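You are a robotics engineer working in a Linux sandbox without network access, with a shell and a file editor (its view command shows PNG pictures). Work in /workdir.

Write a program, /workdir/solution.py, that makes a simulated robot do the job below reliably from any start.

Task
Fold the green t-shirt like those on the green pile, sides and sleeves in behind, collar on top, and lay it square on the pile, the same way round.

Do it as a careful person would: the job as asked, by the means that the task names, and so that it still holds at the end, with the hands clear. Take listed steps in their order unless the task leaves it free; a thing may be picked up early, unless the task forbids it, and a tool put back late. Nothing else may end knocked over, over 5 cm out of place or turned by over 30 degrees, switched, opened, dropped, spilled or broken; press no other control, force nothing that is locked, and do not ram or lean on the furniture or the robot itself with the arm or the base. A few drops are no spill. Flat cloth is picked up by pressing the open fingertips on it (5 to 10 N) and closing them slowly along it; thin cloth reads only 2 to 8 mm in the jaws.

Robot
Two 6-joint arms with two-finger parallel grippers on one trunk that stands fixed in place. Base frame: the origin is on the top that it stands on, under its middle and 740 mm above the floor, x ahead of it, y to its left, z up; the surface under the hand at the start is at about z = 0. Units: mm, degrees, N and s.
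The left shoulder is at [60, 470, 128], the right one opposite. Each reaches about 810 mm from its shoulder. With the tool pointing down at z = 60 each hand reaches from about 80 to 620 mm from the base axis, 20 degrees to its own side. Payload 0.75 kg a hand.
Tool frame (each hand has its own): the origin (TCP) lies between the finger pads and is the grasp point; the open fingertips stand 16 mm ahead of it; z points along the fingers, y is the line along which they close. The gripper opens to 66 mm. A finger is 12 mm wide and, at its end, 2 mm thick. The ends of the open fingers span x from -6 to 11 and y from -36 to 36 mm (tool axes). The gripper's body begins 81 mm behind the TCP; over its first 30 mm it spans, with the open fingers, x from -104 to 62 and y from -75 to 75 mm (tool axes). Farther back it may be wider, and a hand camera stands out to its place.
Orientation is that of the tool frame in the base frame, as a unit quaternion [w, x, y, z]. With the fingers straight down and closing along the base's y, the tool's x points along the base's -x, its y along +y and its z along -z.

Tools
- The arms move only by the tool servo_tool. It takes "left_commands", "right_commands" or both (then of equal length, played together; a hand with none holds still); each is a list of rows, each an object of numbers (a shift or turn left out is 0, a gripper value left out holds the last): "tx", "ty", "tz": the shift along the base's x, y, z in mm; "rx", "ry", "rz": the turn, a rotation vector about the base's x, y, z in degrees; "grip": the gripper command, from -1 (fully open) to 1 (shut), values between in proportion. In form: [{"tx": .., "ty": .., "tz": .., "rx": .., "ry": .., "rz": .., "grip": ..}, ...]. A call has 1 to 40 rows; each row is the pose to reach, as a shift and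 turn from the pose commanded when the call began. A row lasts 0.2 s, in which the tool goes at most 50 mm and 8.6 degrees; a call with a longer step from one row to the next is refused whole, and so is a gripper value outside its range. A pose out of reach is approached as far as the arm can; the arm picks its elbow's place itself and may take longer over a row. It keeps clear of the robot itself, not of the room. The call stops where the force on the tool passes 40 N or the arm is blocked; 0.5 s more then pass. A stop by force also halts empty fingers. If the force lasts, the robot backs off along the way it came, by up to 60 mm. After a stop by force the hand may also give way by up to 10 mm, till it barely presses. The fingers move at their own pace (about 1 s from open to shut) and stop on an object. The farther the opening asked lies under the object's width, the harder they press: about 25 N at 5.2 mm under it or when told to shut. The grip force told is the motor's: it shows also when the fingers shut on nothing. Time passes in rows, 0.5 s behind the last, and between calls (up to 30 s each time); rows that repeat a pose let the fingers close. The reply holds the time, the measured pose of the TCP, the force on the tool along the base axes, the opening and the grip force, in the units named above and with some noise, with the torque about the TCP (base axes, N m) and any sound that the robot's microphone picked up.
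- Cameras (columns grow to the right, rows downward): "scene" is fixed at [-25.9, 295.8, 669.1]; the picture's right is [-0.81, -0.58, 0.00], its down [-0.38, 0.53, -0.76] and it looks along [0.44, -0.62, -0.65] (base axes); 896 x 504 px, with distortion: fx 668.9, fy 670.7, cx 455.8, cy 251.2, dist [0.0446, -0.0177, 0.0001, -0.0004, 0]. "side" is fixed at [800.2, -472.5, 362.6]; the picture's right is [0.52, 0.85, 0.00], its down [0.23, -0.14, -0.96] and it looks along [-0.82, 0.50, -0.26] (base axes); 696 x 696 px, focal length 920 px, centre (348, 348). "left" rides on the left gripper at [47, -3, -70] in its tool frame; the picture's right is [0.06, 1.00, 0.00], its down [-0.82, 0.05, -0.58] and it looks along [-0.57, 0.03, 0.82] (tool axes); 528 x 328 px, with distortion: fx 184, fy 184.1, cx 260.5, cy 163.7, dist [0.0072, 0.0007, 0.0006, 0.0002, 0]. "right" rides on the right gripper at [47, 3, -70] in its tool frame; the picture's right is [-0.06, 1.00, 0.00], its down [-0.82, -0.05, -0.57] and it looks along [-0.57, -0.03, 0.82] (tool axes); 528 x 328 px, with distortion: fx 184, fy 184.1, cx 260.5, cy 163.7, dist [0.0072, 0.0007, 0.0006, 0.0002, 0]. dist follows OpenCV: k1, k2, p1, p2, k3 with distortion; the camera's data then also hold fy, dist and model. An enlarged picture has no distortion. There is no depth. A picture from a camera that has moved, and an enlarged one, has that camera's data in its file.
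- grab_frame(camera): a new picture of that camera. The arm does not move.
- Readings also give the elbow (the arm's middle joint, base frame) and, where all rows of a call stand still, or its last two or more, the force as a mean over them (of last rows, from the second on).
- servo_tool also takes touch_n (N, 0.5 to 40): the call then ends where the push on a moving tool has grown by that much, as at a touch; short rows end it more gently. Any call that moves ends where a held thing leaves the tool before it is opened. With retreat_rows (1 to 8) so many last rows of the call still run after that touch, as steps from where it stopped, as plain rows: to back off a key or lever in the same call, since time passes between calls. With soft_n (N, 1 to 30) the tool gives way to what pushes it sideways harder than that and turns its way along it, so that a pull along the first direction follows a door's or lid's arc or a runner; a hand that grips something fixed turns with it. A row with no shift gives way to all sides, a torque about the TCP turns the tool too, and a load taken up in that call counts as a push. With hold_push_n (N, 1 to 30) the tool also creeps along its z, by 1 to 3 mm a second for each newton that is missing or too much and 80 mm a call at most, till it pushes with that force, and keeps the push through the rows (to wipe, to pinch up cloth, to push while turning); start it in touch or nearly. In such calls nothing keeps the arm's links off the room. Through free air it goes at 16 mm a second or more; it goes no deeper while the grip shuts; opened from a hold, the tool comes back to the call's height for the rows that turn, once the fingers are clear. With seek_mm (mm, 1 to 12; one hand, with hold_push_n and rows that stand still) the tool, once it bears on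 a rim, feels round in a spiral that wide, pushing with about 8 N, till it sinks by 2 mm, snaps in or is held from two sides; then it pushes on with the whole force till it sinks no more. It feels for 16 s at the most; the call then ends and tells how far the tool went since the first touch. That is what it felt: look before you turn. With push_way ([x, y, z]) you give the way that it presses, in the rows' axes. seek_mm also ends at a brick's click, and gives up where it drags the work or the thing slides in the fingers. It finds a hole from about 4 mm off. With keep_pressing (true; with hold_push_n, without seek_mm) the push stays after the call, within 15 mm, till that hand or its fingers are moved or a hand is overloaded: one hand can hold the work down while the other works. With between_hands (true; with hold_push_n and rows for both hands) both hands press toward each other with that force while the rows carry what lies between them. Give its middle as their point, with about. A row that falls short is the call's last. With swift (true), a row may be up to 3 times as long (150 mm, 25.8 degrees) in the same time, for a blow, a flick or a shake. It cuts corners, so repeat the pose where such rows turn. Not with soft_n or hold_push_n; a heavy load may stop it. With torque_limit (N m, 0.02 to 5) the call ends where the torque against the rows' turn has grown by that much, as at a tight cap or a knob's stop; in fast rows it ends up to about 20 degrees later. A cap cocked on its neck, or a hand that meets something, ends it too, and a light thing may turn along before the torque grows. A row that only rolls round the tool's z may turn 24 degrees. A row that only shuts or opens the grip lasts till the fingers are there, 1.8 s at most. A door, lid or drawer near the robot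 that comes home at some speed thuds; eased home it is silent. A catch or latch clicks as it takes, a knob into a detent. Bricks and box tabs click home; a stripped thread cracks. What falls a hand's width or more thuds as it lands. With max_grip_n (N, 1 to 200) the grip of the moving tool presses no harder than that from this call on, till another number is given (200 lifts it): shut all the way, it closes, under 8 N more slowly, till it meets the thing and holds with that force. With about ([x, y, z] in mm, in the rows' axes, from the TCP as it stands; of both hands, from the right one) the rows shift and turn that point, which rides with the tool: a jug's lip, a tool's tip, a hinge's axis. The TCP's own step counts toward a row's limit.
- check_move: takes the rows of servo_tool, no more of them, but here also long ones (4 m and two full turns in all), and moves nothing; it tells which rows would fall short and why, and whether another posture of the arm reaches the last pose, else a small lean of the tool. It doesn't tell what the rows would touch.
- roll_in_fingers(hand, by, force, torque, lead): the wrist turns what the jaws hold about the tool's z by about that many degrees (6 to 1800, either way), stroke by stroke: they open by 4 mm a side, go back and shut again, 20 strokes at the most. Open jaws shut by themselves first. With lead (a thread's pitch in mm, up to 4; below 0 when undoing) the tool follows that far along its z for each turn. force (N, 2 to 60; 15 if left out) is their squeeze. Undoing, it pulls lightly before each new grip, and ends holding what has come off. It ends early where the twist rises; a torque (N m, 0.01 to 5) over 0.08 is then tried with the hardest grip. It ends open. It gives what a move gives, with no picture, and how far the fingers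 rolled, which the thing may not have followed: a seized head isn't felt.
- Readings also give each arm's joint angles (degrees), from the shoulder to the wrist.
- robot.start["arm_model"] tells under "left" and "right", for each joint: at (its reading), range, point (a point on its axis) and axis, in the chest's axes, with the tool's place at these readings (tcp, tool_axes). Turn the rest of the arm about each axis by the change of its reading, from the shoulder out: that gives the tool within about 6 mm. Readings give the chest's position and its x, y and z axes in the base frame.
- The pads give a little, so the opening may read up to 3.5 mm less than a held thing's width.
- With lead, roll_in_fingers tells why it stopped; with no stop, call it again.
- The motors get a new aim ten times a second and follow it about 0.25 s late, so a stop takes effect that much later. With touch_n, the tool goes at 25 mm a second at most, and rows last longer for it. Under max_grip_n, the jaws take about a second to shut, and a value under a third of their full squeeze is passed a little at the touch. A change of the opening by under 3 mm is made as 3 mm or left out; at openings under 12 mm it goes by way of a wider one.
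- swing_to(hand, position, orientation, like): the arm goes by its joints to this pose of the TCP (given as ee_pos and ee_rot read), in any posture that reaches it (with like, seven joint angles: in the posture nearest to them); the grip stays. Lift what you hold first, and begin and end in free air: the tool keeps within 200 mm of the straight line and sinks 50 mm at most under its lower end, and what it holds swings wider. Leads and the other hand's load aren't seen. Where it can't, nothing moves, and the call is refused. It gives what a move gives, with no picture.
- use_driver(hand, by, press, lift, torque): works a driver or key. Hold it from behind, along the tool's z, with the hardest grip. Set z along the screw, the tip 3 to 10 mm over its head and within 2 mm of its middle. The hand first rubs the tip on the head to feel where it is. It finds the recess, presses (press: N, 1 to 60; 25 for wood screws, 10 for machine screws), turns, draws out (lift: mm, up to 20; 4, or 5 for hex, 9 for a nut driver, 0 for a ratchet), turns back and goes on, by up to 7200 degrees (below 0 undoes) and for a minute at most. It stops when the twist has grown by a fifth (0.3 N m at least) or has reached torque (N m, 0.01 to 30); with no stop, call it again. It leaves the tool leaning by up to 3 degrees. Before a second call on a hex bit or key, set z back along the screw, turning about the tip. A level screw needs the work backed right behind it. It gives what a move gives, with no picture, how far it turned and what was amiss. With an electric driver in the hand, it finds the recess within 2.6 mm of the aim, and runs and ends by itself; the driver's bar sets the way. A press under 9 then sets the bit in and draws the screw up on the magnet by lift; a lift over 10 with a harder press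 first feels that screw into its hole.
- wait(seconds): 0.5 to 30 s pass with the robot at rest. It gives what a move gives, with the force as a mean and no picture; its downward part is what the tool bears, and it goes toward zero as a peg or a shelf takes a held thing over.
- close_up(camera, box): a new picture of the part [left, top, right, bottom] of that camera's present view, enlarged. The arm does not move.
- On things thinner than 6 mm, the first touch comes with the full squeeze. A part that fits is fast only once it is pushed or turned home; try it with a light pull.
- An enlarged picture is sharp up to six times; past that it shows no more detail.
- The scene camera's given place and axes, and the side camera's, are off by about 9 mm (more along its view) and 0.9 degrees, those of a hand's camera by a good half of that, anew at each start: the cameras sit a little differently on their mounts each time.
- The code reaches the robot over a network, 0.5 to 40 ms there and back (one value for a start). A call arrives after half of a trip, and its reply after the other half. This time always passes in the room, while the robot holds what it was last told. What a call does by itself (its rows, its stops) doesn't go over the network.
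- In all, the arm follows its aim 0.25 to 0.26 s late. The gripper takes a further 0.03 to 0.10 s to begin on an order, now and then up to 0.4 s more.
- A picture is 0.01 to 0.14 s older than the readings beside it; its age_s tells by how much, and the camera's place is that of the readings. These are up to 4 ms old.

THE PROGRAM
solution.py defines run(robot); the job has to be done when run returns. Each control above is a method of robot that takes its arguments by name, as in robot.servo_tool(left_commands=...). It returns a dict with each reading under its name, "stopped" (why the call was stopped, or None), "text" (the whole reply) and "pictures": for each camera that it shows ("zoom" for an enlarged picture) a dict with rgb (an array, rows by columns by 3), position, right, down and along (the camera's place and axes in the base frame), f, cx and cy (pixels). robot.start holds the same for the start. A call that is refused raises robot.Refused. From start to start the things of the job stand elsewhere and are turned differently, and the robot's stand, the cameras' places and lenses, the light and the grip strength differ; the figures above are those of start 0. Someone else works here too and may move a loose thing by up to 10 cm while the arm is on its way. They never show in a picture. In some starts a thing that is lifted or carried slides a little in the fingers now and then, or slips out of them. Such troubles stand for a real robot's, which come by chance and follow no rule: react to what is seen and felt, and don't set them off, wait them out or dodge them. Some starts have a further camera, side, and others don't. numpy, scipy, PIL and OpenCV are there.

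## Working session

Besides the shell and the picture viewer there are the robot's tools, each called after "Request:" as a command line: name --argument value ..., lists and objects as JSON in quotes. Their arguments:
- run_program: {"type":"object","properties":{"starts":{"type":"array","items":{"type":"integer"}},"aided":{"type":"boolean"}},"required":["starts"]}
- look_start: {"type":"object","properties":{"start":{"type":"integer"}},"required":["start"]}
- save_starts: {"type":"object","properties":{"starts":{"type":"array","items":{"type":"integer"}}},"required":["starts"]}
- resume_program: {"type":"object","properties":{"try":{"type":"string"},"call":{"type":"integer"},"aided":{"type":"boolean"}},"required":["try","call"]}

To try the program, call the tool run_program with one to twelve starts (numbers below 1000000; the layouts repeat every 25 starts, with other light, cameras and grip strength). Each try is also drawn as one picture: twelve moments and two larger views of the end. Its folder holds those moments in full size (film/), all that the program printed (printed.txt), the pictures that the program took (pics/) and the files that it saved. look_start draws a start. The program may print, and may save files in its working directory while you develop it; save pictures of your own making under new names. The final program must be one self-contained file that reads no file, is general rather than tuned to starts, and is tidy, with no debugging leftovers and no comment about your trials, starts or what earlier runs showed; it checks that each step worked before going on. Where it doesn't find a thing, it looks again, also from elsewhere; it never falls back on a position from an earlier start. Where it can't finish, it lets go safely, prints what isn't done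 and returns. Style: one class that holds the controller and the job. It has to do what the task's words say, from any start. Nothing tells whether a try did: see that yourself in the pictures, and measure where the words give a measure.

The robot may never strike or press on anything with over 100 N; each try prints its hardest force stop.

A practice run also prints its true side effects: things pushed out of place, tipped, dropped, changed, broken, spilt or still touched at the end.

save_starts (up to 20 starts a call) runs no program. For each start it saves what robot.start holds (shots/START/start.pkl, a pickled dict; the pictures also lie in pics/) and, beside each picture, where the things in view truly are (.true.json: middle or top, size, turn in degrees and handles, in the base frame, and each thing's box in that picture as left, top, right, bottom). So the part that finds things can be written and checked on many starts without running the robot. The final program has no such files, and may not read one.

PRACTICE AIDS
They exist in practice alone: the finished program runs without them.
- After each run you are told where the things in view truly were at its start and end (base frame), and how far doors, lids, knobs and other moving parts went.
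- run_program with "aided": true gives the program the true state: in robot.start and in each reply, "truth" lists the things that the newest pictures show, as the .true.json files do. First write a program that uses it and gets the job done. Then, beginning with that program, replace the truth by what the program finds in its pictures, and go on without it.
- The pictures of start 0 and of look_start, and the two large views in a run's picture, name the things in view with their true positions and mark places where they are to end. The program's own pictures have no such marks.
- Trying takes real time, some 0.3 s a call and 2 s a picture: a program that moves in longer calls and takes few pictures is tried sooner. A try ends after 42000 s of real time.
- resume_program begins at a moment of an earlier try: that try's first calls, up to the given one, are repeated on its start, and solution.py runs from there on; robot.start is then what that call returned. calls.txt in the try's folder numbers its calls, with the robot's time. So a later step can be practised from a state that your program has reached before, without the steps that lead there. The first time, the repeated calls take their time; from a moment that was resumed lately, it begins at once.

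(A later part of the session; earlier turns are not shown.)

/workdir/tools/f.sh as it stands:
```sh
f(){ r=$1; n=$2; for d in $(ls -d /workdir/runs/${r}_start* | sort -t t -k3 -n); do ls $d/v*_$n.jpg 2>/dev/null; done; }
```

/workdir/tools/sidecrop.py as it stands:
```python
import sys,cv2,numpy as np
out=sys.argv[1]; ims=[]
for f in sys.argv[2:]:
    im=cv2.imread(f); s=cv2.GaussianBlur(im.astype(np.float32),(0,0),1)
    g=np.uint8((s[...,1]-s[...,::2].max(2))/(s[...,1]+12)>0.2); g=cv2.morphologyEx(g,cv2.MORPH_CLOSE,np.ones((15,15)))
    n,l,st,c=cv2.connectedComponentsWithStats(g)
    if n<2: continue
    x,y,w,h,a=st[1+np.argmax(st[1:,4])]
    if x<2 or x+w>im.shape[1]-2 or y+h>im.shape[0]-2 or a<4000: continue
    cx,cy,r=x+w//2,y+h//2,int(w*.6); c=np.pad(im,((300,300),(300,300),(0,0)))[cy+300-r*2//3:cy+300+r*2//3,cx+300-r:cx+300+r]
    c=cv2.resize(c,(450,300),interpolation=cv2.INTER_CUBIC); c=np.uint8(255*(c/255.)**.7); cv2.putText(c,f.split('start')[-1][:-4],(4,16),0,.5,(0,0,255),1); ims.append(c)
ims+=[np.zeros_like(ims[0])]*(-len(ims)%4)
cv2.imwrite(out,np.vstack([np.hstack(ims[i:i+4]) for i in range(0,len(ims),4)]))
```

View /workdir/view/a.jpg

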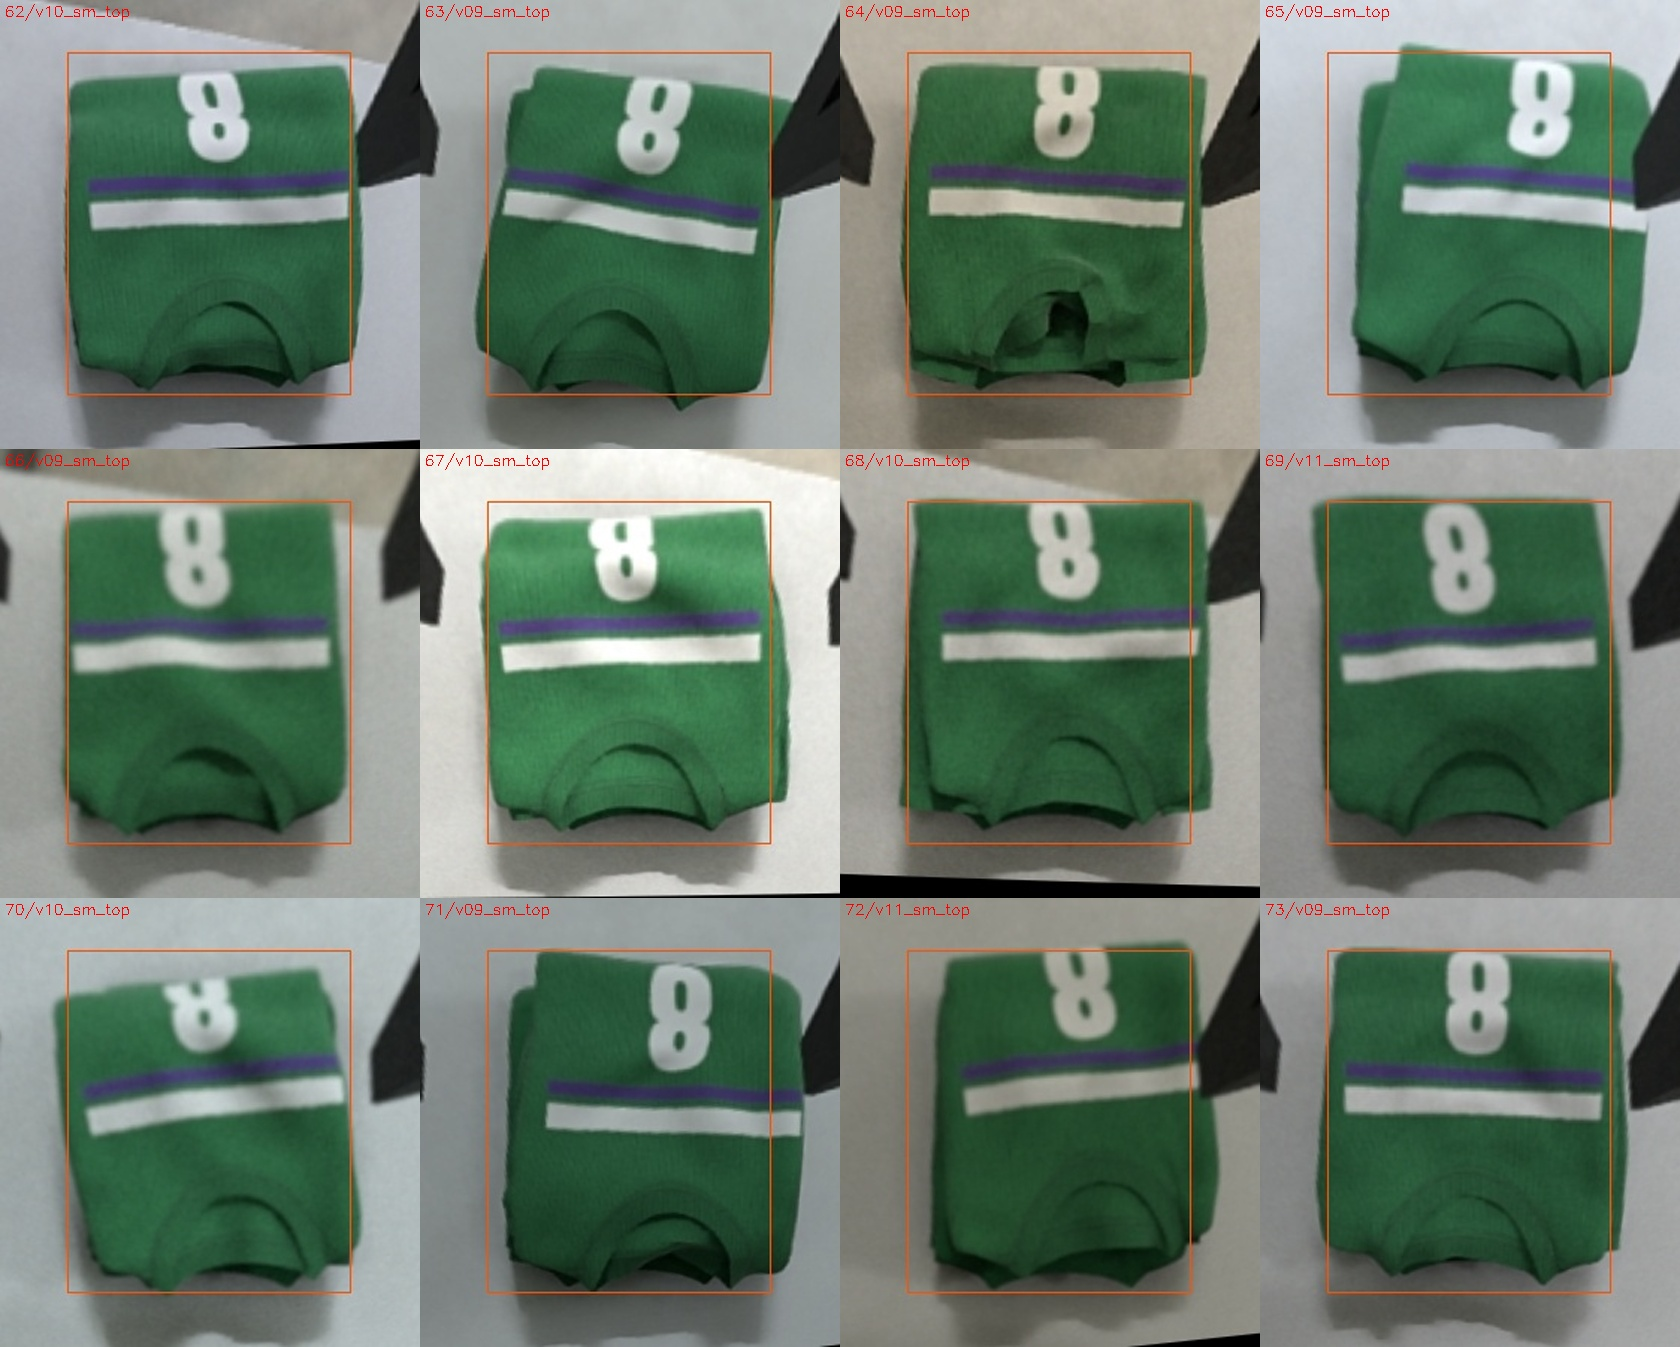

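```bash
cd /workdir && for n in 63 65 71 73 70 64; do echo "== $n"; awk '/BOX S2/{p=1} p' runs/018_start$n/log.txt | awk '/BOX sm/{exit} {print}' | tail -32 | cut -c1-230 | grep -v "n=[0-9]* . want.*XXXX" | head -26; done
```

```text
== 63
t=175.5 n=15 l want [332.2 -70.9   8.7  -4.5  -1.9 -24.8] err [-0.4 -3.4  0.2 -0.2  0.4 -0.7] F [1.3, 0.0, 9.3] w 7.3 12.4 j [13 49 42] 
t=175.5 n=15 r want [ 323.  -187.8    8.7   -4.5    1.9   24.8] err [ 1.7  1.5 -5.   0.3  0.3  0.5] F [0.2, -0.8, 8.6] w 8.0 11.8 j [34 31 12] 
t=176.6 n=3 l want [327.6 -65.2  45.  -24.5  -2.4 -29.9] err [ -9.5  -2.8 -13.7  -0.6  -1.1   1. ] F [3.1, -7.2, 0.3] w 6.6 10.5 j [19 47 18] 
t=176.6 n=3 r want [ 317.6 -192.6   45.    15.5    2.4   29.9] err [-4.   3.9 -3.1  0.1 -1.5 -0.5] F [1.8, 3.9, -2.2] w 7.3 9.8 j [37 37 -9] 
t=181.4 n=21 l want [383.8 229.9 242.  -83.5   8.2 -71.5] err [-6.2 -3.7  2.  -0.7 -2.2 -0.1] F [-1.8, -0.9, -1.4] w 6.6 10.8 j [  72   70 -111] 
t=181.4 n=21 r want [398.3 102.9 242.   96.5  -8.2  71.5] err [-1.8  0.3 -5.8 -0.1 -1.1 -1.3] F [-4.7, -4.4, -1.1] w 7.3 9.8 j [ 67  51 -81] 
t=184.9 n=15 l want [ 201.3  215.1   55.  -155.5    3.7  -32.8] err [-0.6 -4.4  9.5 -0.2 -0.9  0.3] F [0.8, -1.7, 2.5] w 6.6 11.4 j [  34   30 -140] 
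t=184.9 n=15 r want [215.8  88.1  55.  168.5  -3.7  32.8] err [-0.   0.3  2.6  0.  -0.3 -0.7] F [0.7, 3.2, 1.8] w 7.3 9.3 j [  20   38 -113] 
t=191.7 n=7 l want [ 194.5  274.7  125.  -155.5    3.7  -32.8] err [-5.3 -2.4 -1.3 -1.  -2.   1.3] F [0.5, -0.1, -1.2] w 35.7 0.0 j [  25   54 -138] 
t=191.7 n=7 r want [222.5  28.5 125.  168.5  -3.7  32.8] err [ -6.8  -1.4 -18.1   0.9  -1.5  -2.8] F [0.5, -0.8, -2.8] w 36.0 0.0 j [  20   45 -115] 
t=194.2 n=10 l want [195.9 244.8 149.  -83.5   4.  -34.8] err [-1.   5.8  1.5  0.3  0.2  1.7] F [-1.0, 3.2, -2.2] w 23.4 0.0 j [ 22  52 -57] 
t=194.2 n=10 r want [218.5  46.1 149.   96.5  -4.   34.8] err [ 7.7 -2.   2.6 -0.9  2.  -2.8] F [0.0, -1.4, -1.9] w 23.8 0.2 j [ 15  49 -37] 
t=195.1 n=2 l want [201.3 197.1  97.  -83.5   4.  -34.8] err [ 2.7 -4.   7.2 -0.   0.7 -0.2] F [0.4, -1.3, 1.1] w 23.4 0.1 j [ 28  33 -59] 
t=195.1 n=2 r want [213.1  93.8  97.   96.5  -4.   34.8] err [ 1.2 -2.6  8.6 -0.5  0.5  0.3] F [-1.9, -5.5, -0.4] w 23.8 0.0 j [ 20  41 -39] 
t=196.7 n=5 l want [201.3 197.1  56.  -83.5   4.  -34.8] err [ 0.3 -3.6  1.3 -0.  -0.  -0.8] F [0.2, -0.7, 5.2] w 23.4 0.0 j [ 44  24 -77] 
t=196.7 n=5 r want [213.1  93.8  56.   96.5  -4.   34.8] err [0.8 4.3 7.3 0.1 0.4 1. ] F [0.3, 1.7, 1.8] w 23.8 0.0 j [ 23  35 -44] 
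t=198.0 n=4 l want [198.4 222.9  56.  -83.5   4.  -34.8] err [ 0.5 -0.5 -2.1  0.  -0.4  0.1] F [2.0, -3.1, 1.5] w 23.4 0.1 j [ 43  28 -80] 
t=198.0 n=4 r want [216.   67.9  56.   96.5  -4.   34.8] err [-8.7  5.6 -3.1  0.4 -0.5  0.4] F [1.1, 7.6, 2.6] w 23.8 0.5 j [ 27  32 -49] 
t=199.2 n=3 l want [196.8 236.8 144.  -83.5   4.  -34.8] err [-5.   4.7 -9.2 -0.  -0.8  1.2] F [0.4, -1.0, -3.4] w 23.4 0.0 j [ 24  48 -59] 
t=199.2 n=3 r want [217.6  54.  144.   96.5  -4.   34.8] err [ -0.2 -10.  -16.7   0.   -1.   -1.8] F [-0.8, 0.0, -2.9] w 23.8 0.1 j [ 21  45 -42] 
t=200.5 n=4 l want [335.  260.6 149.  -83.5   4.  -34.8] err [-2.2  2.7  2.4  0.2  0.3 -0.4] F [-3.3, 0.4, -0.9] w 23.4 0.0 j [ 32  58 -85] 
t=200.5 n=4 r want [357.6  61.9 149.   96.5  -4.   34.8] err [ 4.6  2.9 10.  -0.3  0.7  0.6] F [-4.8, -5.5, -2.3] w 23.8 0.1 j [ 23  62 -50] 
t=201.8 n=2 l want [340.7 211.   97.  -83.5   4.  -34.8] err [ 2.3 -2.9  4.9 -0.2  0.5 -0.1] F [-1.1, -0.2, 1.4] w 23.4 0.0 j [ 36  44 -84] 
t=201.8 n=2 r want [352.  111.6  97.   96.5  -4.   34.8] err [-0.7 -1.2  0.1  0.  -0.   0.4] F [-4.2, -8.1, -0.6] w 23.8 0.1 j [ 23  57 -48] 
t=203.2 n=4 l want [340.7 211.   56.  -83.5   4.  -34.8] err [ 4.3 -3.1  3.4 -0.5  0.1 -0.6] F [-0.1, -1.7, 3.9] w 23.4 0.3 j [ 43  39 -95] 
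t=203.2 n=4 r want [352.  111.6  56.   96.5  -4.   34.8] err [ 3.5  3.1  7.3 -0.1  0.5  0.7] F [1.4, 1.7, 2.3] w 23.8 0.1 j [ 24  53 -51] 
== 65
t=177.2 n=15 l want [321.  -75.    8.7   0.   -0.  -24.8] err [-1.9 -1.7 -7.  -0.6  0.2 -0.5] F [-0.7, 2.0, 7.3] w 6.5 19.2 j [16 48 50] 
t=177.2 n=15 r want [ 321.  -204.     8.7    0.    -0.    24.8] err [ 3.1  0.4  3.  -0.1  0.5  0.3] F [1.4, 0.9, 8.3] w 7.6 20.7 j [37 35  4] 
t=178.4 n=3 l want [316.  -69.7  45.  -20.   -0.  -30. ] err [ -7.4  -0.8 -12.6  -0.7  -1.    1.3] F [3.7, -6.5, -1.4] w 5.9 18.5 j [20 47 26] 
t=178.4 n=3 r want [ 316.  -209.3   45.    20.     0.    30. ] err [-2.2  1.3 -1.4 -0.2 -0.7 -0.5] F [2.9, 5.0, -2.0] w 6.8 19.0 j [ 41  40 -19] 
t=183.5 n=22 l want [384.5 228.8 244.  -81.5  10.6 -71.2] err [-4.6 -4.9 -0.5 -0.5 -2.1 -0.1] F [-3.6, -0.6, -1.9] w 5.8 17.5 j [  77   71 -109] 
t=183.5 n=22 r want [405.1  90.7 244.   98.5 -10.6  71.2] err [-1.1 -1.2 -7.5 -0.4 -0.9 -0.7] F [-6.7, -4.7, -1.1] w 6.7 18.5 j [ 72  54 -85] 
t=187.0 n=15 l want [ 204.6  208.    59.  -153.5    4.9  -32.6] err [-0.7 -1.1  8.8 -0.1 -1.   0.2] F [1.0, -2.0, 1.3] w 5.8 17.7 j [  36   32 -135] 
t=187.0 n=15 r want [225.2  69.9  59.  170.5  -4.9  32.6] err [ 2.5  0.5  5.3 -0.7 -0.4 -0. ] F [1.2, 3.2, 3.7] w 6.7 18.6 j [  28   39 -122] 
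t=189.8 n=7 l want [ 195.7  267.3  129.  -153.5    4.9  -32.6] err [-8.6  1.5 -1.1 -1.2 -1.9  0.9] F [-0.8, 0.4, -1.5] w 35.8 0.1 j [  28   56 -132] 
t=189.8 n=7 r want [234.1  10.6 129.  170.5  -4.9  32.6] err [ -1.7  -4.1 -17.    0.3  -1.8  -2.5] F [-0.6, -0.2, -2.0] w 35.8 0.1 j [  27   47 -124] 
t=192.4 n=10 l want [198.  231.5 153.  -81.5   5.2 -34.6] err [3.9 0.2 1.9 0.2 0.2 1.9] F [-0.8, 2.7, -1.5] w 23.9 0.1 j [ 24  52 -49] 
t=192.4 n=10 r want [227.6  33.7 153.   98.5  -5.2  34.6] err [ 3.  -2.   5.6 -0.4  2.2 -2.6] F [-0.9, -2.8, -1.6] w 23.8 0.0 j [ 21  50 -44] 
t=193.3 n=2 l want [205.1 184.  101.  -81.5   5.2 -34.6] err [ 3.6  0.6  7.   0.4  0.5 -0.6] F [1.1, -0.3, 1.7] w 23.9 0.1 j [ 30  35 -53] 
t=193.3 n=2 r want [220.5  81.1 101.   98.5  -5.2  34.6] err [ 2.1 -2.4  4.8 -0.8  0.4  0.1] F [-2.0, -4.9, -0.3] w 23.8 0.1 j [ 26  42 -46] 
t=194.9 n=5 l want [205.1 184.   60.  -81.5   5.2 -34.6] err [ 0.2 -1.2  0.4 -0.1  0.1 -0.4] F [0.7, 0.3, 2.0] w 23.9 0.1 j [ 44  25 -68] 
t=194.9 n=5 r want [220.5  81.1  60.   98.5  -5.2  34.6] err [0.3 5.4 7.5 0.2 0.2 1. ] F [0.0, 0.2, 1.7] w 23.8 0.0 j [ 30  36 -52] 
t=196.6 n=5 l want [201.3 209.7  60.  -81.5   5.2 -34.6] err [-4.1 -2.8 -3.2 -0.3 -0.6  0.3] F [1.0, -2.6, 0.4] w 23.9 0.1 j [ 44  28 -70] 
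t=196.6 n=5 r want [224.3  55.4  60.   98.5  -5.2  34.6] err [-7.1  8.6  2.4  0.8 -0.3  1.5] F [0.2, 7.4, 4.8] w 23.8 0.0 j [ 34  33 -58] 
t=197.7 n=3 l want [199.2 223.6 148.  -81.5   5.2 -34.6] err [-0.7  3.1 -5.3 -0.1 -0.8  0.6] F [-0.8, -0.2, -2.9] w 23.9 0.1 j [ 27  49 -52] 
t=197.7 n=3 r want [226.4  41.6 148.   98.5  -5.2  34.6] err [ -2.9 -11.7 -21.   -0.3  -0.9  -2.6] F [-1.3, -0.2, -2.9] w 23.8 0.1 j [ 26  47 -48] 
t=199.1 n=4 l want [343.4 253.2 153.  -81.5   5.2 -34.6] err [-1.  -2.4  1.2  0.4  0.3 -0.2] F [-2.6, 1.0, -0.4] w 23.9 0.0 j [ 36  59 -79] 
t=199.1 n=4 r want [373.   55.4 153.   98.5  -5.2  34.6] err [ 7.   1.1  9.  -0.6  0.5  0.8] F [-5.1, -5.9, -1.5] w 23.8 0.1 j [ 28  65 -55] 
t=200.4 n=3 l want [354.  182.  101.  -81.5   5.2 -34.6] err [ 1.9  7.1  1.3 -0.   0.2  0. ] F [-3.3, 2.5, -0.4] w 23.9 0.1 j [ 39  46 -78] 
t=200.4 n=3 r want [362.3 126.6 101.   98.5  -5.2  34.6] err [-3.1  0.5 -1.3  0.2 -0.1  0.1] F [-5.5, -9.1, -1.3] w 23.8 0.2 j [ 26  65 -49] 
t=201.8 n=4 l want [354.  182.   60.  -81.5   5.2 -34.6] err [ 4.3 -4.9  4.8  0.3  0.9 -0.2] F [0.5, 0.5, 2.4] w 23.9 0.0 j [ 44  39 -84] 
t=201.8 n=4 r want [362.3 126.6  60.   98.5  -5.2  34.6] err [-0.1  3.9  7.7  0.5  0.4  0.4] F [0.7, 1.7, 1.9] w 23.8 0.0 j [ 26  60 -52] 
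== 71
   TEXT the left upper arm leant on something, up to 44 N | hardest press of base, trunk or arm so far: 44 N | stopped in row 8 (left hand): the arm was blocked; the commanded pose is now the measured one
t=224.9 n=4 l want [182.1 186.7  99.  -80.5   5.8 -34.5] err [-0.4  8.2 -3.6 -0.4  0.4  1.1] F [0.3, 3.4, -0.9] w 23.8 0.1 j [ 31  29 -43] 
t=224.9 n=4 r want [199.3  84.1  99.   99.5  -5.8  34.5] err [ 0.7 -9.4 -5.7  0.5  0.3 -1. ] F [-2.0, -5.7, 0.2] w 23.7 0.1 j [ 21  41 -42] 
   TEXT hardest press of base, trunk or arm so far: 44 N
t=226.2 n=4 l want [182.1 186.7  58.  -80.5   5.8 -34.5] err [ 1.3 -6.7  4.   0.5  0.2 -1.1] F [0.3, 0.7, 2.8] w 23.8 0.1 j [ 48  18 -59] 
t=226.2 n=4 r want [199.3  84.1  58.   99.5  -5.8  34.5] err [ 3.5  5.   7.5 -0.8  0.8  0.7] F [0.1, 0.5, 2.2] w 23.7 0.1 j [ 24  36 -44] 
   TEXT hardest press of base, trunk or arm so far: 44 N
t=227.7 n=5 l want [177.8 212.3  58.  -80.5   5.8 -34.5] err [-1.  -1.8  1.  -0.2 -0.2  0.2] F [2.5, -3.3, 0.2] w 23.8 0.0 j [ 46  22 -60] 
t=227.7 n=5 r want [203.6  58.5  58.   99.5  -5.8  34.5] err [-6.5  7.3 -0.6  0.6 -0.4  0.6] F [0.7, 7.7, 3.2] w 23.8 0.5 j [ 29  33 -51] 
   TEXT hardest press of base, trunk or arm so far: 44 N
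t=228.8 n=3 l want [175.5 226.1 146.  -80.5   5.8 -34.5] err [-1.4  2.2 -9.  -0.1 -0.7  0.7] F [-0.5, -1.6, -2.1] w 23.8 0.1 j [ 30  43 -42] 
t=228.8 n=3 r want [205.9  44.7 146.   99.5  -5.8  34.5] err [  2.   -7.1 -17.9  -0.2  -0.8  -2. ] F [-0.3, 0.9, -2.5] w 23.7 0.0 j [ 22  46 -43] 
   TEXT hardest press of base, trunk or arm so far: 44 N
t=230.2 n=4 l want [319.2 258.3 151.  -80.5   5.8 -34.5] err [-2.1 -0.1  4.5  0.4  0.4 -0.3] F [-2.9, 0.3, -1.5] w 23.8 0.2 j [ 43  55 -78] 
t=230.2 n=4 r want [352.2  61.  151.   99.5  -5.8  34.5] err [ 2.5 -2.8 10.5 -0.8  0.6  0.8] F [-4.8, -5.6, -1.3] w 23.7 0.1 j [ 25  63 -51] 
   TEXT hardest press of base, trunk or arm so far: 44 N
t=231.4 n=3 l want [331.1 187.3  99.  -80.5   5.8 -34.5] err [ 2.9  3.9 -1.4 -0.5 -0.1 -0. ] F [-2.2, 1.5, 0.3] w 23.8 0.0 j [ 47  40 -78] 
t=231.4 n=3 r want [340.3 132.1  99.   99.5  -5.8  34.5] err [-0.1  0.5 -1.5  0.6 -0.2  0.1] F [-5.6, -8.7, -0.7] w 23.7 0.1 j [ 22  63 -45] 
   TEXT hardest press of base, trunk or arm so far: 44 N
t=232.7 n=4 l want [331.1 187.3  58.  -80.5   5.8 -34.5] err [ 2.5 -4.2  5.3  0.6  0.6 -0.4] F [0.2, 0.5, 2.2] w 23.8 0.0 j [ 54  33 -84] 
t=232.7 n=4 r want [340.3 132.1  58.   99.5  -5.8  34.5] err [ 2.9  2.2  8.2 -0.1  0.6  0.6] F [1.6, 1.0, 2.8] w 23.7 0.1 j [ 23  57 -48] 
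   TEXT hardest press of base, trunk or arm so far: 44 N
t=234.8 n=7 l want [322.8 236.6  58.  -80.5   5.8 -34.5] err [-3.9 -1.1 -3.6 -0.3 -1.   0.2] F [3.0, -2.2, -1.2] w 23.8 0.0 j [ 56  37 -94] 
t=234.8 n=7 r want [348.6  82.7  58.   99.5  -5.8  34.5] err [-14.2  11.3   0.5   0.8  -0.8   1. ] F [2.7, 7.8, 5.0] w 23.7 0.1 j [ 29  50 -57] 
   TEXT hardest press of base, trunk or arm so far: 44 N
t=235.9 n=3 l want [320.5 250.4 146.  -80.5   5.8 -34.5] err [-1.4  1.5 -5.6  0.  -0.4  0.5] F [0.1, -1.7, -3.0] w 23.8 0.0 j [ 43  52 -78] 
== 73
t=177.7 n=15 l want [326.8 -66.3   8.7  -1.5  -0.7 -24.8] err [ 0.4 -2.9 -1.5 -0.3  0.4 -1. ] F [-0.2, 0.1, 9.2] w 7.3 15.7 j [22 50 46] 
t=177.7 n=15 r want [ 323.4 -197.7    8.7   -1.5    0.7   24.8] err [ 3.2 -0.7 -5.6 -0.3  0.2  0.4] F [-1.2, -2.0, 9.0] w 7.3 13.6 j [35 34  7] 
t=178.8 n=3 l want [322.  -60.9  45.  -21.5  -0.8 -30. ] err [ -7.   -1.9 -12.9   0.   -0.8   1. ] F [3.5, -7.8, -1.3] w 6.8 14.3 j [27 48 23] 
t=178.8 n=3 r want [ 318.3 -202.8   45.    18.5    0.8   30. ] err [-2.3  0.4 -2.3 -0.2 -1.4 -0.3] F [1.8, 2.4, -2.0] w 6.8 12.6 j [ 38  40 -15] 
t=183.8 n=22 l want [427.2 240.7 244.  -80.   12.5 -70.9] err [-6.8 -1.8 -2.9 -0.2 -1.8 -0.4] F [-3.1, -1.4, -0.8] w 6.5 13.5 j [  82   74 -110] 
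t=183.8 n=22 r want [451.8 100.8 244.  100.  -12.5  70.9] err [ 1.2 -0.4 -8.  -0.5 -1.1 -1.1] F [-7.8, -5.8, -2.1] w 6.5 11.8 j [ 62  64 -70] 
t=187.5 n=15 l want [ 245.9  214.8   57.  -152.     5.7  -32.5] err [ 0.5 -2.5  7.1 -0.3 -0.5  0.2] F [0.6, -2.6, 2.2] w 6.5 13.4 j [  45   35 -145] 
t=187.5 n=15 r want [270.6  74.9  57.  172.   -5.7  32.5] err [-0.5 -0.2 -5.4 -0.6 -0.9 -1.1] F [3.2, 8.5, 1.1] w 6.8 12.3 j [  26   45 -125] 
t=194.3 n=7 l want [ 235.5  273.9  127.  -152.     5.7  -32.5] err [-6.4  1.  -2.8 -0.5 -1.6  1.1] F [-0.7, 0.1, -2.7] w 35.4 0.0 j [  36   56 -142] 
t=194.3 n=7 r want [281.   15.9 127.  172.   -5.7  32.5] err [ -5.2  -4.  -16.4   0.4  -1.7  -2.9] F [0.0, -0.2, -2.7] w 36.5 0.1 j [  25   53 -127] 
t=196.8 n=10 l want [239.9 237.1 151.  -80.    6.1 -34.5] err [ 2.1  1.6  2.  -0.   0.4  1.1] F [-2.2, 2.2, -2.6] w 23.5 0.1 j [ 33  54 -60] 
t=196.8 n=10 r want [274.7  40.1 151.  100.   -6.1  34.5] err [ 7.2 -1.6 10.1 -0.3  2.3 -2. ] F [-2.6, -6.2, -2.2] w 24.3 0.0 j [ 20  56 -49] 
t=197.8 n=2 l want [248.3 189.8  99.  -80.    6.1 -34.5] err [ 4.4 -0.5  7.4  0.1  0.6 -0.1] F [0.3, -0.1, 2.6] w 23.5 0.0 j [ 40  38 -63] 
t=197.8 n=2 r want [266.3  87.4  99.  100.   -6.1  34.5] err [-0.  -5.1  0.1 -0.4 -0.2 -0.6] F [-2.4, -5.0, -0.6] w 24.3 0.1 j [ 25  48 -50] 
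t=199.3 n=5 l want [248.3 189.8  58.  -80.    6.1 -34.5] err [ 0.8 -1.6  1.2  0.1  0.4 -0.3] F [0.6, 0.3, 4.8] w 23.5 0.1 j [ 52  30 -78] 
t=199.3 n=5 r want [266.3  87.4  58.  100.   -6.1  34.5] err [ 1.8  6.3  6.  -0.1  0.6  1.2] F [0.6, 0.4, 2.1] w 24.3 0.0 j [ 28  42 -54] 
t=200.8 n=5 l want [243.8 215.4  58.  -80.    6.1 -34.5] err [-1.3 -5.  -1.1 -0.3 -0.3 -0.4] F [2.5, -4.4, 3.8] w 23.5 0.0 j [ 54  32 -83] 
t=200.8 n=5 r want [270.8  61.8  58.  100.   -6.1  34.5] err [-8.6  5.8 -5.1  0.5 -0.7  0.2] F [3.0, 8.1, 1.6] w 24.3 0.1 j [ 31  40 -60] 
t=201.9 n=3 l want [241.3 229.2 146.  -80.    6.1 -34.5] err [ -6.7   6.1 -11.6  -0.1  -1.3   1.2] F [-0.7, -0.1, -2.1] w 23.5 0.2 j [ 36  51 -62] 
t=201.9 n=3 r want [273.3  48.  146.  100.   -6.1  34.5] err [  1.3  -4.8 -13.8  -0.1  -0.6  -1.8] F [0.2, 0.3, -2.9] w 24.3 0.1 j [ 24  53 -52] 
t=203.3 n=4 l want [391.6 263.8 151.  -80.    6.1 -34.5] err [ 2.6 -1.9  3.1  0.7  0.3 -0.3] F [-2.8, 0.2, -0.7] w 23.5 0.1 j [ 41  62 -82] 
t=203.3 n=4 r want [426.3  66.9 151.  100.   -5.5  35.3] err [ 2.5 -1.5  8.2 -0.3  0.4  1. ] F [-6.9, -7.9, -1.8] w 24.3 0.1 j [ 26  77 -53] 
t=204.2 n=2 l want [400.3 214.6  99.  -80.    6.1 -34.5] err [ 6.2  0.2  8.2 -0.4  0.6 -0.2] F [0.6, -0.8, 2.6] w 23.5 0.2 j [ 44  51 -83] 
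t=204.2 n=2 r want [417.6 116.1  99.  100.   -3.   39.6] err [ 0.9 -2.5  3.1 -0.2  0.3 -0.1] F [-2.2, -2.1, 0.8] w 24.3 0.0 j [ 26  64 -54] 
t=205.8 n=5 l want [400.3 214.6  58.  -80.    6.1 -34.5] err [-0.1  0.7  0.8  0.2  0.6 -0.1] F [2.5, -0.1, 3.8] w 23.5 0.3 j [ 50  44 -91] 
t=205.8 n=5 r want [417.6 116.1  58.  100.   -4.5  37. ] err [ 1.8  1.7  2.7 -0.2  0.4  0.5] F [-1.3, -2.3, 1.2] w 24.3 0.0 j [ 26  65 -54] 
== 70
t=193.8 n=15 l want [315.9 -70.8   8.7   3.    1.3 -24.8] err [ 0.7 -3.  -5.7  0.2  0.4 -0.9] F [0.2, 0.2, 8.4] w 7.0 15.2 j [16 44 52] 
t=193.8 n=15 r want [ 322.4 -195.1    8.7    3.    -1.3   24.8] err [ 3.5  0.5 -3.9 -0.7  0.7  0.6] F [0.7, -1.7, 9.5] w 7.0 17.9 j [39 35  5] 
t=195.0 n=3 l want [310.6 -65.8  45.  -17.    1.6 -30. ] err [ -6.1  -1.1 -14.    0.   -1.4   1.1] F [3.1, -6.3, -2.2] w 6.6 13.9 j [20 42 28] 
t=195.0 n=3 r want [ 317.7 -200.6   45.    23.    -1.6   30. ] err [-1.9  1.6 -0.5 -0.7 -0.8  0. ] F [4.1, 5.0, -0.8] w 6.6 17.1 j [ 43  42 -17] 
t=199.9 n=22 l want [425.8 228.9 232.  -81.   11.3 -71.1] err [-3.9 -2.3 -1.9  0.5 -1.8 -0.1] F [-3.8, -0.9, -1.3] w 6.6 14.1 j [  79   69 -113] 
t=199.9 n=22 r want [446.9  95.5 232.   99.  -11.3  71.1] err [ -1.    0.5 -10.1  -0.7  -1.3  -1. ] F [-8.0, -4.7, -0.5] w 6.2 15.9 j [ 71  59 -76] 
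t=203.5 n=15 l want [ 256.   208.1   57.  -153.     5.2  -32.6] err [ 1.2 -2.1  7.5  0.2 -0.8  0.3] F [0.7, -2.0, 2.1] w 6.6 15.2 j [  42   33 -148] 
t=203.5 n=15 r want [277.1  74.7  57.  171.   -5.2  32.6] err [ 1.   1.4  0.  -0.9 -0.9 -0.5] F [2.1, 5.7, 2.5] w 6.6 17.2 j [  30   44 -123] 
t=205.6 n=7 l want [ 246.6  267.3  127.  -153.     5.2  -32.6] err [-5.1  0.8 -2.9 -0.3 -1.9  1.4] F [0.3, 0.0, -2.1] w 35.9 0.2 j [  32   53 -145] 
t=205.6 n=7 r want [286.5  15.5 127.  171.   -5.2  32.6] err [ -3.3  -3.7 -15.7  -0.2  -1.8  -2.6] F [-1.0, -0.3, -2.1] w 35.9 0.1 j [  30   52 -125] 
t=208.2 n=10 l want [243.9 233.  151.  -81.    5.5 -34.6] err [2.2 2.3 2.  0.2 0.4 1.5] F [-2.8, 3.2, -1.8] w 23.8 0.1 j [ 30  51 -63] 
t=208.2 n=10 r want [275.2  35.4 151.   99.   -5.5  34.6] err [ 6.6 -1.2  0.7 -0.8  1.9 -2.7] F [-0.7, -2.0, -2.9] w 23.8 0.1 j [ 25  54 -46] 
t=209.1 n=2 l want [251.5 185.6  99.  -81.    5.5 -34.6] err [ 3.5 -1.   6.3  0.3  1.  -0. ] F [0.2, 0.0, 1.5] w 23.8 0.0 j [ 36  35 -66] 
t=209.1 n=2 r want [267.7  82.8  99.   99.   -5.5  34.6] err [-2.3 -3.   8.3 -0.2  0.3  0. ] F [-3.1, -4.9, -0.7] w 23.8 0.0 j [ 29  46 -48] 
t=210.6 n=5 l want [251.5 185.6  58.  -81.    5.5 -34.6] err [ 0.8 -2.1  0.6 -0.1 -0.  -0. ] F [1.4, -0.8, 3.4] w 23.8 0.1 j [ 48  28 -80] 
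t=210.6 n=5 r want [267.7  82.8  58.   99.   -5.5  34.6] err [0.2 5.6 7.  0.5 0.1 1.4] F [0.9, 0.6, 2.8] w 23.8 0.2 j [ 34  40 -54] 
t=212.3 n=5 l want [247.4 211.2  58.  -81.    5.5 -34.6] err [-2.4 -1.9 -2.4 -0.1 -0.5  0.1] F [2.0, -2.0, -0.6] w 23.8 0.1 j [ 50  30 -85] 
t=212.3 n=5 r want [271.8  57.2  58.   99.   -5.5  34.6] err [-6.7  5.8 -3.1  0.3 -0.4  0.2] F [1.7, 6.2, 2.7] w 23.8 0.1 j [ 36  38 -58] 
t=213.5 n=3 l want [245.2 225.1 146.  -81.    5.5 -34.6] err [-3.3  2.7 -7.6 -0.3 -1.1  0.7] F [-0.7, -0.6, -2.8] w 23.8 0.1 j [ 33  48 -66] 
t=213.5 n=3 r want [274.   43.3 146.   99.   -5.5  34.6] err [  4.6  -7.8 -15.1  -0.5  -0.4  -1.7] F [0.0, -1.5, -2.6] w 23.8 0.1 j [ 29  51 -50] 
t=214.8 n=4 l want [396.1 257.1 151.  -81.    5.5 -34.6] err [-1.1 -0.6  2.7  0.5  0.6 -0.2] F [-4.0, 0.6, 0.4] w 23.8 0.1 j [ 37  59 -84] 
t=214.8 n=4 r want [427.3  59.5 151.   99.   -5.5  34.6] err [ 2.7  0.4  7.2 -0.6  0.4  0.8] F [-7.7, -6.0, -2.6] w 23.8 0.2 j [ 30  76 -51] 
t=215.8 n=2 l want [403.9 207.7  99.  -81.    5.5 -34.6] err [ 2.9  2.2  3.7 -0.   0.4 -0.3] F [-1.0, -0.1, 1.1] w 23.8 0.2 j [ 41  48 -86] 
t=215.8 n=2 r want [419.5 108.9  99.   99.   -3.4  38. ] err [-2.8 -0.2  1.5  0.6 -0.2 -0.3] F [-7.7, -7.3, -2.3] w 23.8 0.1 j [ 30  66 -52] 
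t=217.1 n=4 l want [403.9 207.7  58.  -81.    5.5 -34.6] err [ 2.9 -0.4  3.3  0.2  0.3 -0.2] F [0.0, 0.3, 3.5] w 23.8 0.1 j [ 45  43 -92] 
t=217.1 n=4 r want [419.5 108.9  58.   99.   -4.4  36.3] err [-1.5  1.3  2.6  0.4  0.3  0.6] F [-6.4, -7.1, -0.1] w 23.8 0.0 j [ 31  62 -54] 
== 64
t=172.2 n=15 r want [ 311.3 -205.     8.7   -3.     1.3   24.8] err [ 3.   0.5 -2.4 -0.8  0.3  0.5] F [-0.3, -0.8, 7.6] w 7.8 10.6 j [32 34  9] 
t=173.5 n=3 l want [313.6 -65.5  45.  -23.   -1.6 -30. ] err [ -5.8  -0.9 -12.9  -0.3  -1.1   1.3] F [2.9, -7.0, -1.9] w 6.9 8.7 j [21 45 20] 
t=173.5 n=3 r want [ 306.  -210.    45.    17.     1.6   30. ] err [-2.   1.9  0.8 -0.2 -1.1 -0.2] F [3.4, 3.8, -1.7] w 6.9 8.1 j [ 35  40 -14] 
t=178.7 n=22 l want [423.3 237.1 231.5 -81.   11.3 -71.1] err [-4.9 -4.1  0.7  0.1 -1.5 -0.1] F [-4.3, -0.9, -0.6] w 6.6 8.1 j [  76   69 -113] 
t=178.7 n=22 r want [445.9  94.2 231.5  99.  -11.3  71.1] err [ 1.1  1.6 -9.5 -0.8 -1.1 -1.2] F [-7.5, -6.2, -1.9] w 6.9 8.0 j [ 62  62 -77] 
t=182.4 n=15 l want [ 248.   215.5   51.  -153.     5.2  -32.6] err [-0.5 -2.   7.  -0.2 -0.8  0.6] F [1.7, -1.7, 1.3] w 6.9 8.9 j [  41   31 -150] 
t=182.4 n=15 r want [270.7  72.5  51.  171.   -5.2  32.6] err [ 4.1  0.7  1.6 -1.3 -0.2 -0.4] F [1.1, 3.2, 3.8] w 7.8 10.4 j [  23   45 -125] 
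t=184.5 n=7 l want [ 238.6  274.7  121.  -153.     5.2  -32.6] err [-5.7  0.4 -0.2 -1.3 -2.3  1.3] F [-0.2, 0.1, -2.5] w 35.7 0.1 j [  31   53 -146] 
t=184.5 n=7 r want [280.1  13.2 121.  171.   -5.2  32.6] err [ -5.1  -1.2 -16.2  -0.2  -1.5  -2.8] F [-0.7, 0.2, -2.6] w 36.3 0.0 j [  22   52 -127] 
t=187.1 n=10 l want [239.5 236.  145.  -81.    5.5 -34.6] err [ 0.6  2.2 -0.2  0.6  0.5  2.3] F [-1.4, 1.6, -2.1] w 23.7 0.1 j [ 27  48 -61] 
t=187.1 n=10 r want [270.7  38.5 145.   99.   -5.5  34.6] err [ 5.9 -3.2  5.  -0.3  1.6 -2.5] F [-1.8, -3.5, -2.4] w 24.3 0.1 j [ 18  56 -48] 
t=188.1 n=2 l want [247.  188.6  93.  -81.    5.5 -34.6] err [ 3.8 -3.1  5.3  0.4  0.8 -0.3] F [0.3, -0.9, 0.8] w 23.7 0.0 j [ 35  32 -66] 
t=188.1 n=2 r want [263.2  85.9  93.   99.   -5.5  34.6] err [ 0.5 -3.9  3.9 -0.4  0.3  0. ] F [-2.8, -6.1, -0.2] w 24.3 0.0 j [ 22  48 -50] 
t=189.4 n=4 l want [247.  188.6  52.  -81.    5.5 -34.6] err [-2.6 -0.5  3.  -0.5 -0.2 -0.4] F [0.9, 0.7, 3.0] w 23.7 0.1 j [ 49  26 -82] 
t=189.4 n=4 r want [263.2  85.9  52.   99.   -5.5  34.6] err [ 2.5  5.3  7.5 -0.3  0.7  1.3] F [1.0, 1.7, 1.5] w 24.3 0.0 j [ 25  42 -55] 
t=190.9 n=4 l want [242.9 214.3  52.  -81.    5.5 -34.6] err [-0.2 -1.4 -4.5  0.  -0.8  0.3] F [1.8, -2.6, -0.5] w 23.7 0.2 j [ 50  28 -87] 
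t=190.9 n=4 r want [267.3  60.2  52.   99.   -5.5  34.6] err [-9.3 10.9  2.3  0.9 -0.3  0.7] F [2.0, 8.6, 5.4] w 23.7 0.5 j [ 28  40 -59] 
t=192.0 n=3 l want [240.7 228.1 140.  -81.    5.5 -34.6] err [-2.5  4.8 -9.9 -0.2 -0.7  0.3] F [-0.5, 1.1, -3.0] w 23.7 0.0 j [ 32  46 -67] 
t=192.0 n=3 r want [269.5  46.4 140.   99.   -5.5  34.6] err [  0.8  -8.9 -21.1   0.2  -1.3  -2.6] F [-0.1, 0.1, -1.4] w 23.4 0.2 j [ 22  53 -52] 
t=193.4 n=4 l want [391.6 260.1 145.  -81.    5.5 -34.6] err [-3.1 -3.1  5.7  0.7  0.3 -0.3] F [-3.3, 1.4, -1.3] w 23.7 0.1 j [ 36  57 -84] 
t=193.4 n=4 r want [422.8  62.5 145.   99.   -5.5  34.6] err [ 4.1  1.4 12.2 -0.2  0.9  1.4] F [-7.1, -7.5, -1.7] w 23.4 0.1 j [ 22  77 -53] 
t=194.3 n=2 l want [399.4 210.7  93.  -81.    5.5 -34.6] err [ 4.9  2.7  0.4  0.2  0.2 -0.1] F [-3.1, -0.2, -0.1] w 23.7 0.0 j [ 39  46 -86] 
t=194.3 n=2 r want [415.  111.9  93.   99.   -3.4  38. ] err [-0.5 -7.4 -1.6 -0.8 -0.1 -0.8] F [-4.4, -6.1, -0.2] w 23.4 0.0 j [ 22  66 -54] 
t=195.7 n=4 l want [399.4 210.7  52.  -81.    5.5 -34.6] err [ 5.9 -0.3  5.4 -0.3  0.9 -0.1] F [0.3, 0.3, 1.8] w 23.7 0.0 j [ 44  40 -93] 
t=195.7 n=4 r want [415.  111.9  52.   99.   -5.   35.4] err [ 4.5  0.8  5.3 -0.2  0.5  1.1] F [-6.3, -9.7, 2.8] w 23.7 0.4 j [ 22  67 -54] 
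t=197.0 n=4 l want [395.  238.4  52.  -81.    5.5 -34.6] err [-5.1 -3.3 -6.4 -0.1 -0.8  0.2] F [3.7, -2.5, -1.6] w 23.7 0.1 j [ 45  42 -98] 
```

```bash
cd /workdir && . tools/f.sh; python3 tools/sidecrop.py view/b.jpg $(f 018 sm_side); ls runs/018_start63/film runs/018_start63
```

```text
runs/018_start63:
calls.txt
film
film.png
log.txt
pics
printed.txt
solution.py
v01_pile_top.jpg
v02_L_top.jpg
v03_R_top.jpg
v04_H_top.jpg
v05_S_top.jpg
v06_pile_top.jpg
v07_pile_top.jpg
v08_S2_top.jpg
v09_sm_top.jpg
v10_sm_side.jpg
v11_end_top.jpg
views.pkl

runs/018_start63/film:
00_0s.png
01_23s.png
02_34s.png
03_57s.png
04_76s.png
05_90s.png
06_110s.png
07_122s.png
08_149s.png
09_185s.png
10_206s.png
11_234s.png
```

View /workdir/view/b.jpg

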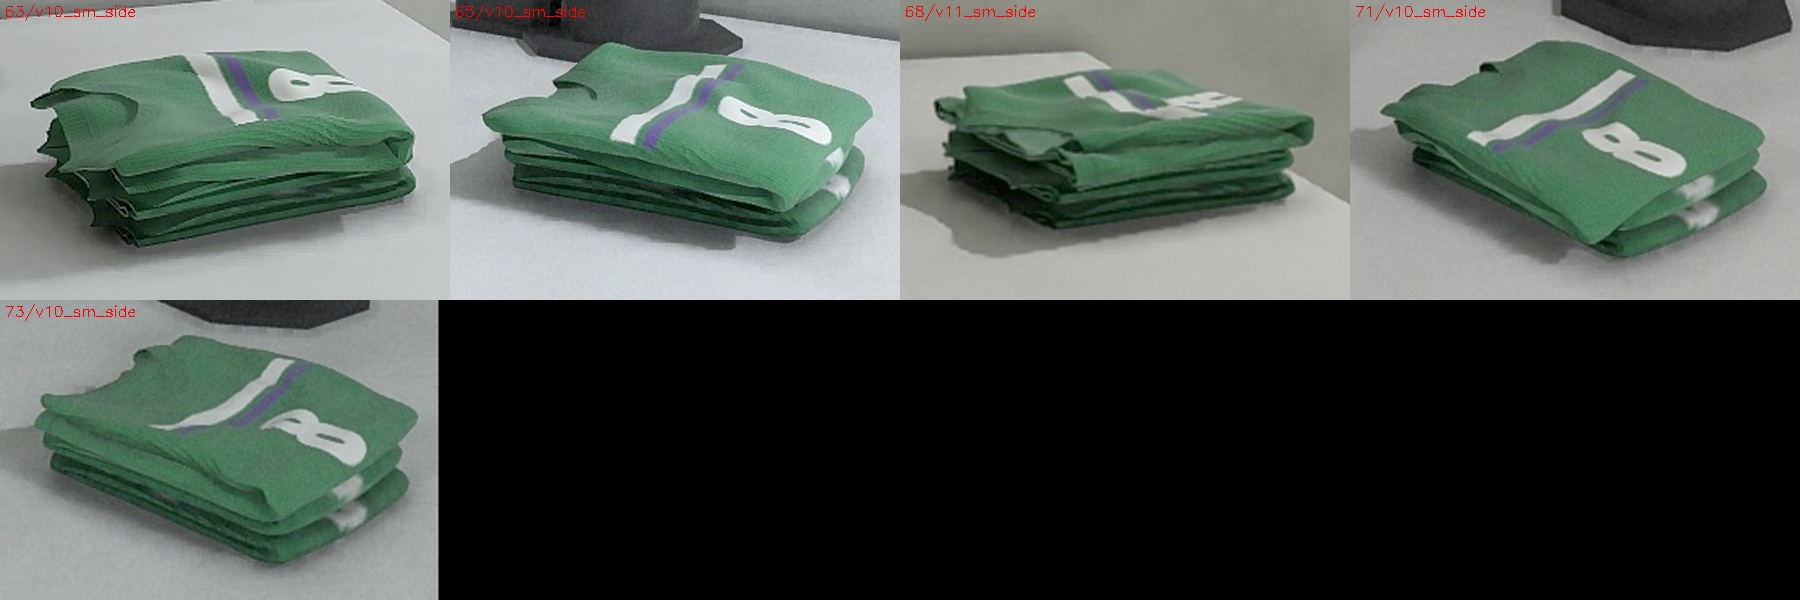

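```bash
cd /workdir && grep -l "leant\|hardest press\|blocked" runs/01[5678]_*/log.txt; grep -n -B12 -A3 "leant" runs/018_start71/log.txt | cut -c1-260 | head -70; grep -h "TEXT" runs/01[678]_*/log.txt | sed 's/[0-9.-]\+/#/g' | sort | uniq -c | sort -rn | cut -c1-260 | head -20
```

```text
runs/017_start52/log.txt
runs/017_start59/log.txt
runs/018_start71/log.txt
126-t=195.6 n=3 l want [324.3 -35.8   7.   -2.   -0.2  -5.6] err [-2.8 -2.2 -0.2 -0.3 -0.1 -0.3] F [0.7, -1.4, 2.1] w 61.6 0.0 j [10 70 57] 
127-t=195.6 n=3 r want [ 317.4 -232.4    7.    -2.     0.2    5.6] err [0.3 1.8 0.8 0.2 0.  0.4] F [-0.1, 0.6, 4.9] w 61.9 0.0 j [ 3 45 41] 
128-t=204.0 n=15 l want [323.3 -64.    8.7  -2.   -0.9 -24.8] err [ 0.3 -4.1 -6.7  0.1  0.2 -1.1] F [-0.4, 0.6, 8.8] w 7.3 12.7 j [26 44 45] 
129-t=204.0 n=15 r want [ 318.4 -204.3    8.7   -2.     0.9   24.8] err [ 2.7  0.9 -0.7 -0.3  0.3  0.6] F [0.0, -0.7, 9.5] w 7.6 12.7 j [34 34 10] 
130-t=205.2 n=3 l want [318.5 -58.5  45.  -22.   -1.  -30. ] err [ -4.9  -3.4 -16.9  -0.1  -1.1   1.2] F [3.7, -6.7, -1.6] w 6.6 10.3 j [30 44 22] 
131-t=205.2 n=3 r want [ 313.2 -209.4   45.    18.     1.    30. ] err [-2.   2.3 -1.3  0.1 -1.2  0. ] F [3.5, 3.9, -2.2] w 7.0 10.7 j [ 38  40 -13] 
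132-t=209.9 n=21 l want [361.1 240.5 244.8 -80.5  11.9 -71. ] err [-1.3 -6.  -0.7  0.1 -1.6 -0.1] F [3.8, -2.7, -0.3] w 6.1 8.7 j [  85   68 -109] 
133-t=209.9 n=21 r want [386.   91.5 244.8  99.5 -11.9  71. ] err [-2.5 -1.1 -9.8 -0.6 -0.7 -1.2] F [-5.8, -4.0, -1.6] w 6.8 10.1 j [ 69  54 -82] 
134-t=213.6 n=15 l want [ 178.8  216.1   57.  -152.5    5.4  -32.5] err [ 4.2 -1.1  7.3  0.4 -0.3  0.8] F [1.5, -1.9, 1.3] w 6.5 9.4 j [  38   26 -125] 
135-t=213.6 n=15 r want [203.8  67.1  57.  171.5  -5.4  32.5] err [ 0.2  1.2  3.9 -0.4 -0.3 -0.4] F [-0.2, 3.1, 2.6] w 6.9 10.4 j [  23   38 -116] 
136-t=221.4 n=7 l want [ 169.   275.2  127.  -152.5    5.4  -32.5] err [ -3.4   2.7 -11.5  -0.1  -3.8   3.6] F [-0.8, -0.3, -1.0] w 35.9 0.1 j [  32   53 -124] stopped in row 7 (left hand): the arm was blocked (upper arm on something outside); the co
137-t=221.4 n=7 r want [213.7   7.9 127.  171.5  -5.4  32.5] err [ -5.2  -2.2 -11.5   0.8  -1.7  -2.5] F [-0.2, 0.3, 1.5] w 35.7 0.1 j [  22   46 -118] stopped in row 7 (left hand): the arm was blocked (upper arm on something outside); the co
138:   TEXT the left upper arm leant on something, up to 42 N | hardest press of base, trunk or arm so far: 42 N | stopped in row 7 (left hand): the arm was blocked (upper arm on something outside); the commanded pose is now the measured one
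139-t=223.5 n=10 l want [174.2 234.  151.  -80.5   5.8 -34.5] err [ 13.2  27.3 -15.5 -22.1   1.    3.2] F [1.0, -2.4, 1.5] w 23.8 0.1 j [ 30  49 -71] stopped in row 8 (left hand): the arm was blocked; the commanded pose is now the measured 
140-t=223.5 n=10 r want [207.2  36.8 151.   99.5  -5.8  34.5] err [  1.8 -12.4 -12.2  26.6   0.5  -2.6] F [0.5, 2.9, 0.9] w 23.7 0.1 j [ 20  47 -69] stopped in row 8 (left hand): the arm was blocked; the commanded pose is now the measured 
141:   TEXT the left upper arm leant on something, up to 44 N | hardest press of base, trunk or arm so far: 44 N | stopped in row 8 (left hand): the arm was blocked; the commanded pose is now the measured one
142-t=224.9 n=4 l want [182.1 186.7  99.  -80.5   5.8 -34.5] err [-0.4  8.2 -3.6 -0.4  0.4  1.1] F [0.3, 3.4, -0.9] w 23.8 0.1 j [ 31  29 -43] 
143-t=224.9 n=4 r want [199.3  84.1  99.   99.5  -5.8  34.5] err [ 0.7 -9.4 -5.7  0.5  0.3 -1. ] F [-2.0, -5.7, 0.2] w 23.7 0.1 j [ 21  41 -42] 
144-   TEXT hardest press of base, trunk or arm so far: 44 N
     22    TEXT hardest press of base, trunk or arm so far: # N
     13    TEXT left hand out of reach, approached as far as the arm can: row # (row #: joint # at its end (# is at the shoulder); short by # mm and # degrees)
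      7    TEXT left hand out of reach, approached as far as the arm can: row # (row #: the arm is stretched; short by # mm and # degrees)
      4    TEXT the left upper arm leant on something, up to # N
      4    TEXT stopped in row # (left hand): the force on the tool passed its limit at # N (the readings are from after the stop); the commanded pose is now the measured one
      2    TEXT left hand out of reach, approached as far as the arm can: row # (row #: the arm would meet the robot's body; short by # mm and # degrees)
      1    TEXT the left upper arm leant on something, up to # N | hardest press of base, trunk or arm so far: # N | stopped in row # (left hand): the arm was blocked; the commanded pose is now the measured one
      1    TEXT the left upper arm leant on something, up to # N | hardest press of base, trunk or arm so far: # N | stopped in row # (left hand): the arm was blocked (upper arm on something outside); the commanded pose is now the measured one
      1    TEXT right hand out of reach, approached as far as the arm can: row # (row #: joint # at its end (# is at the shoulder); short by # mm and # degrees)
      1    TEXT left hand out of reach, approached as far as the arm can: row # (row #: joint #, # at its end (# is at the shoulder); short by # mm and # degrees)
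```

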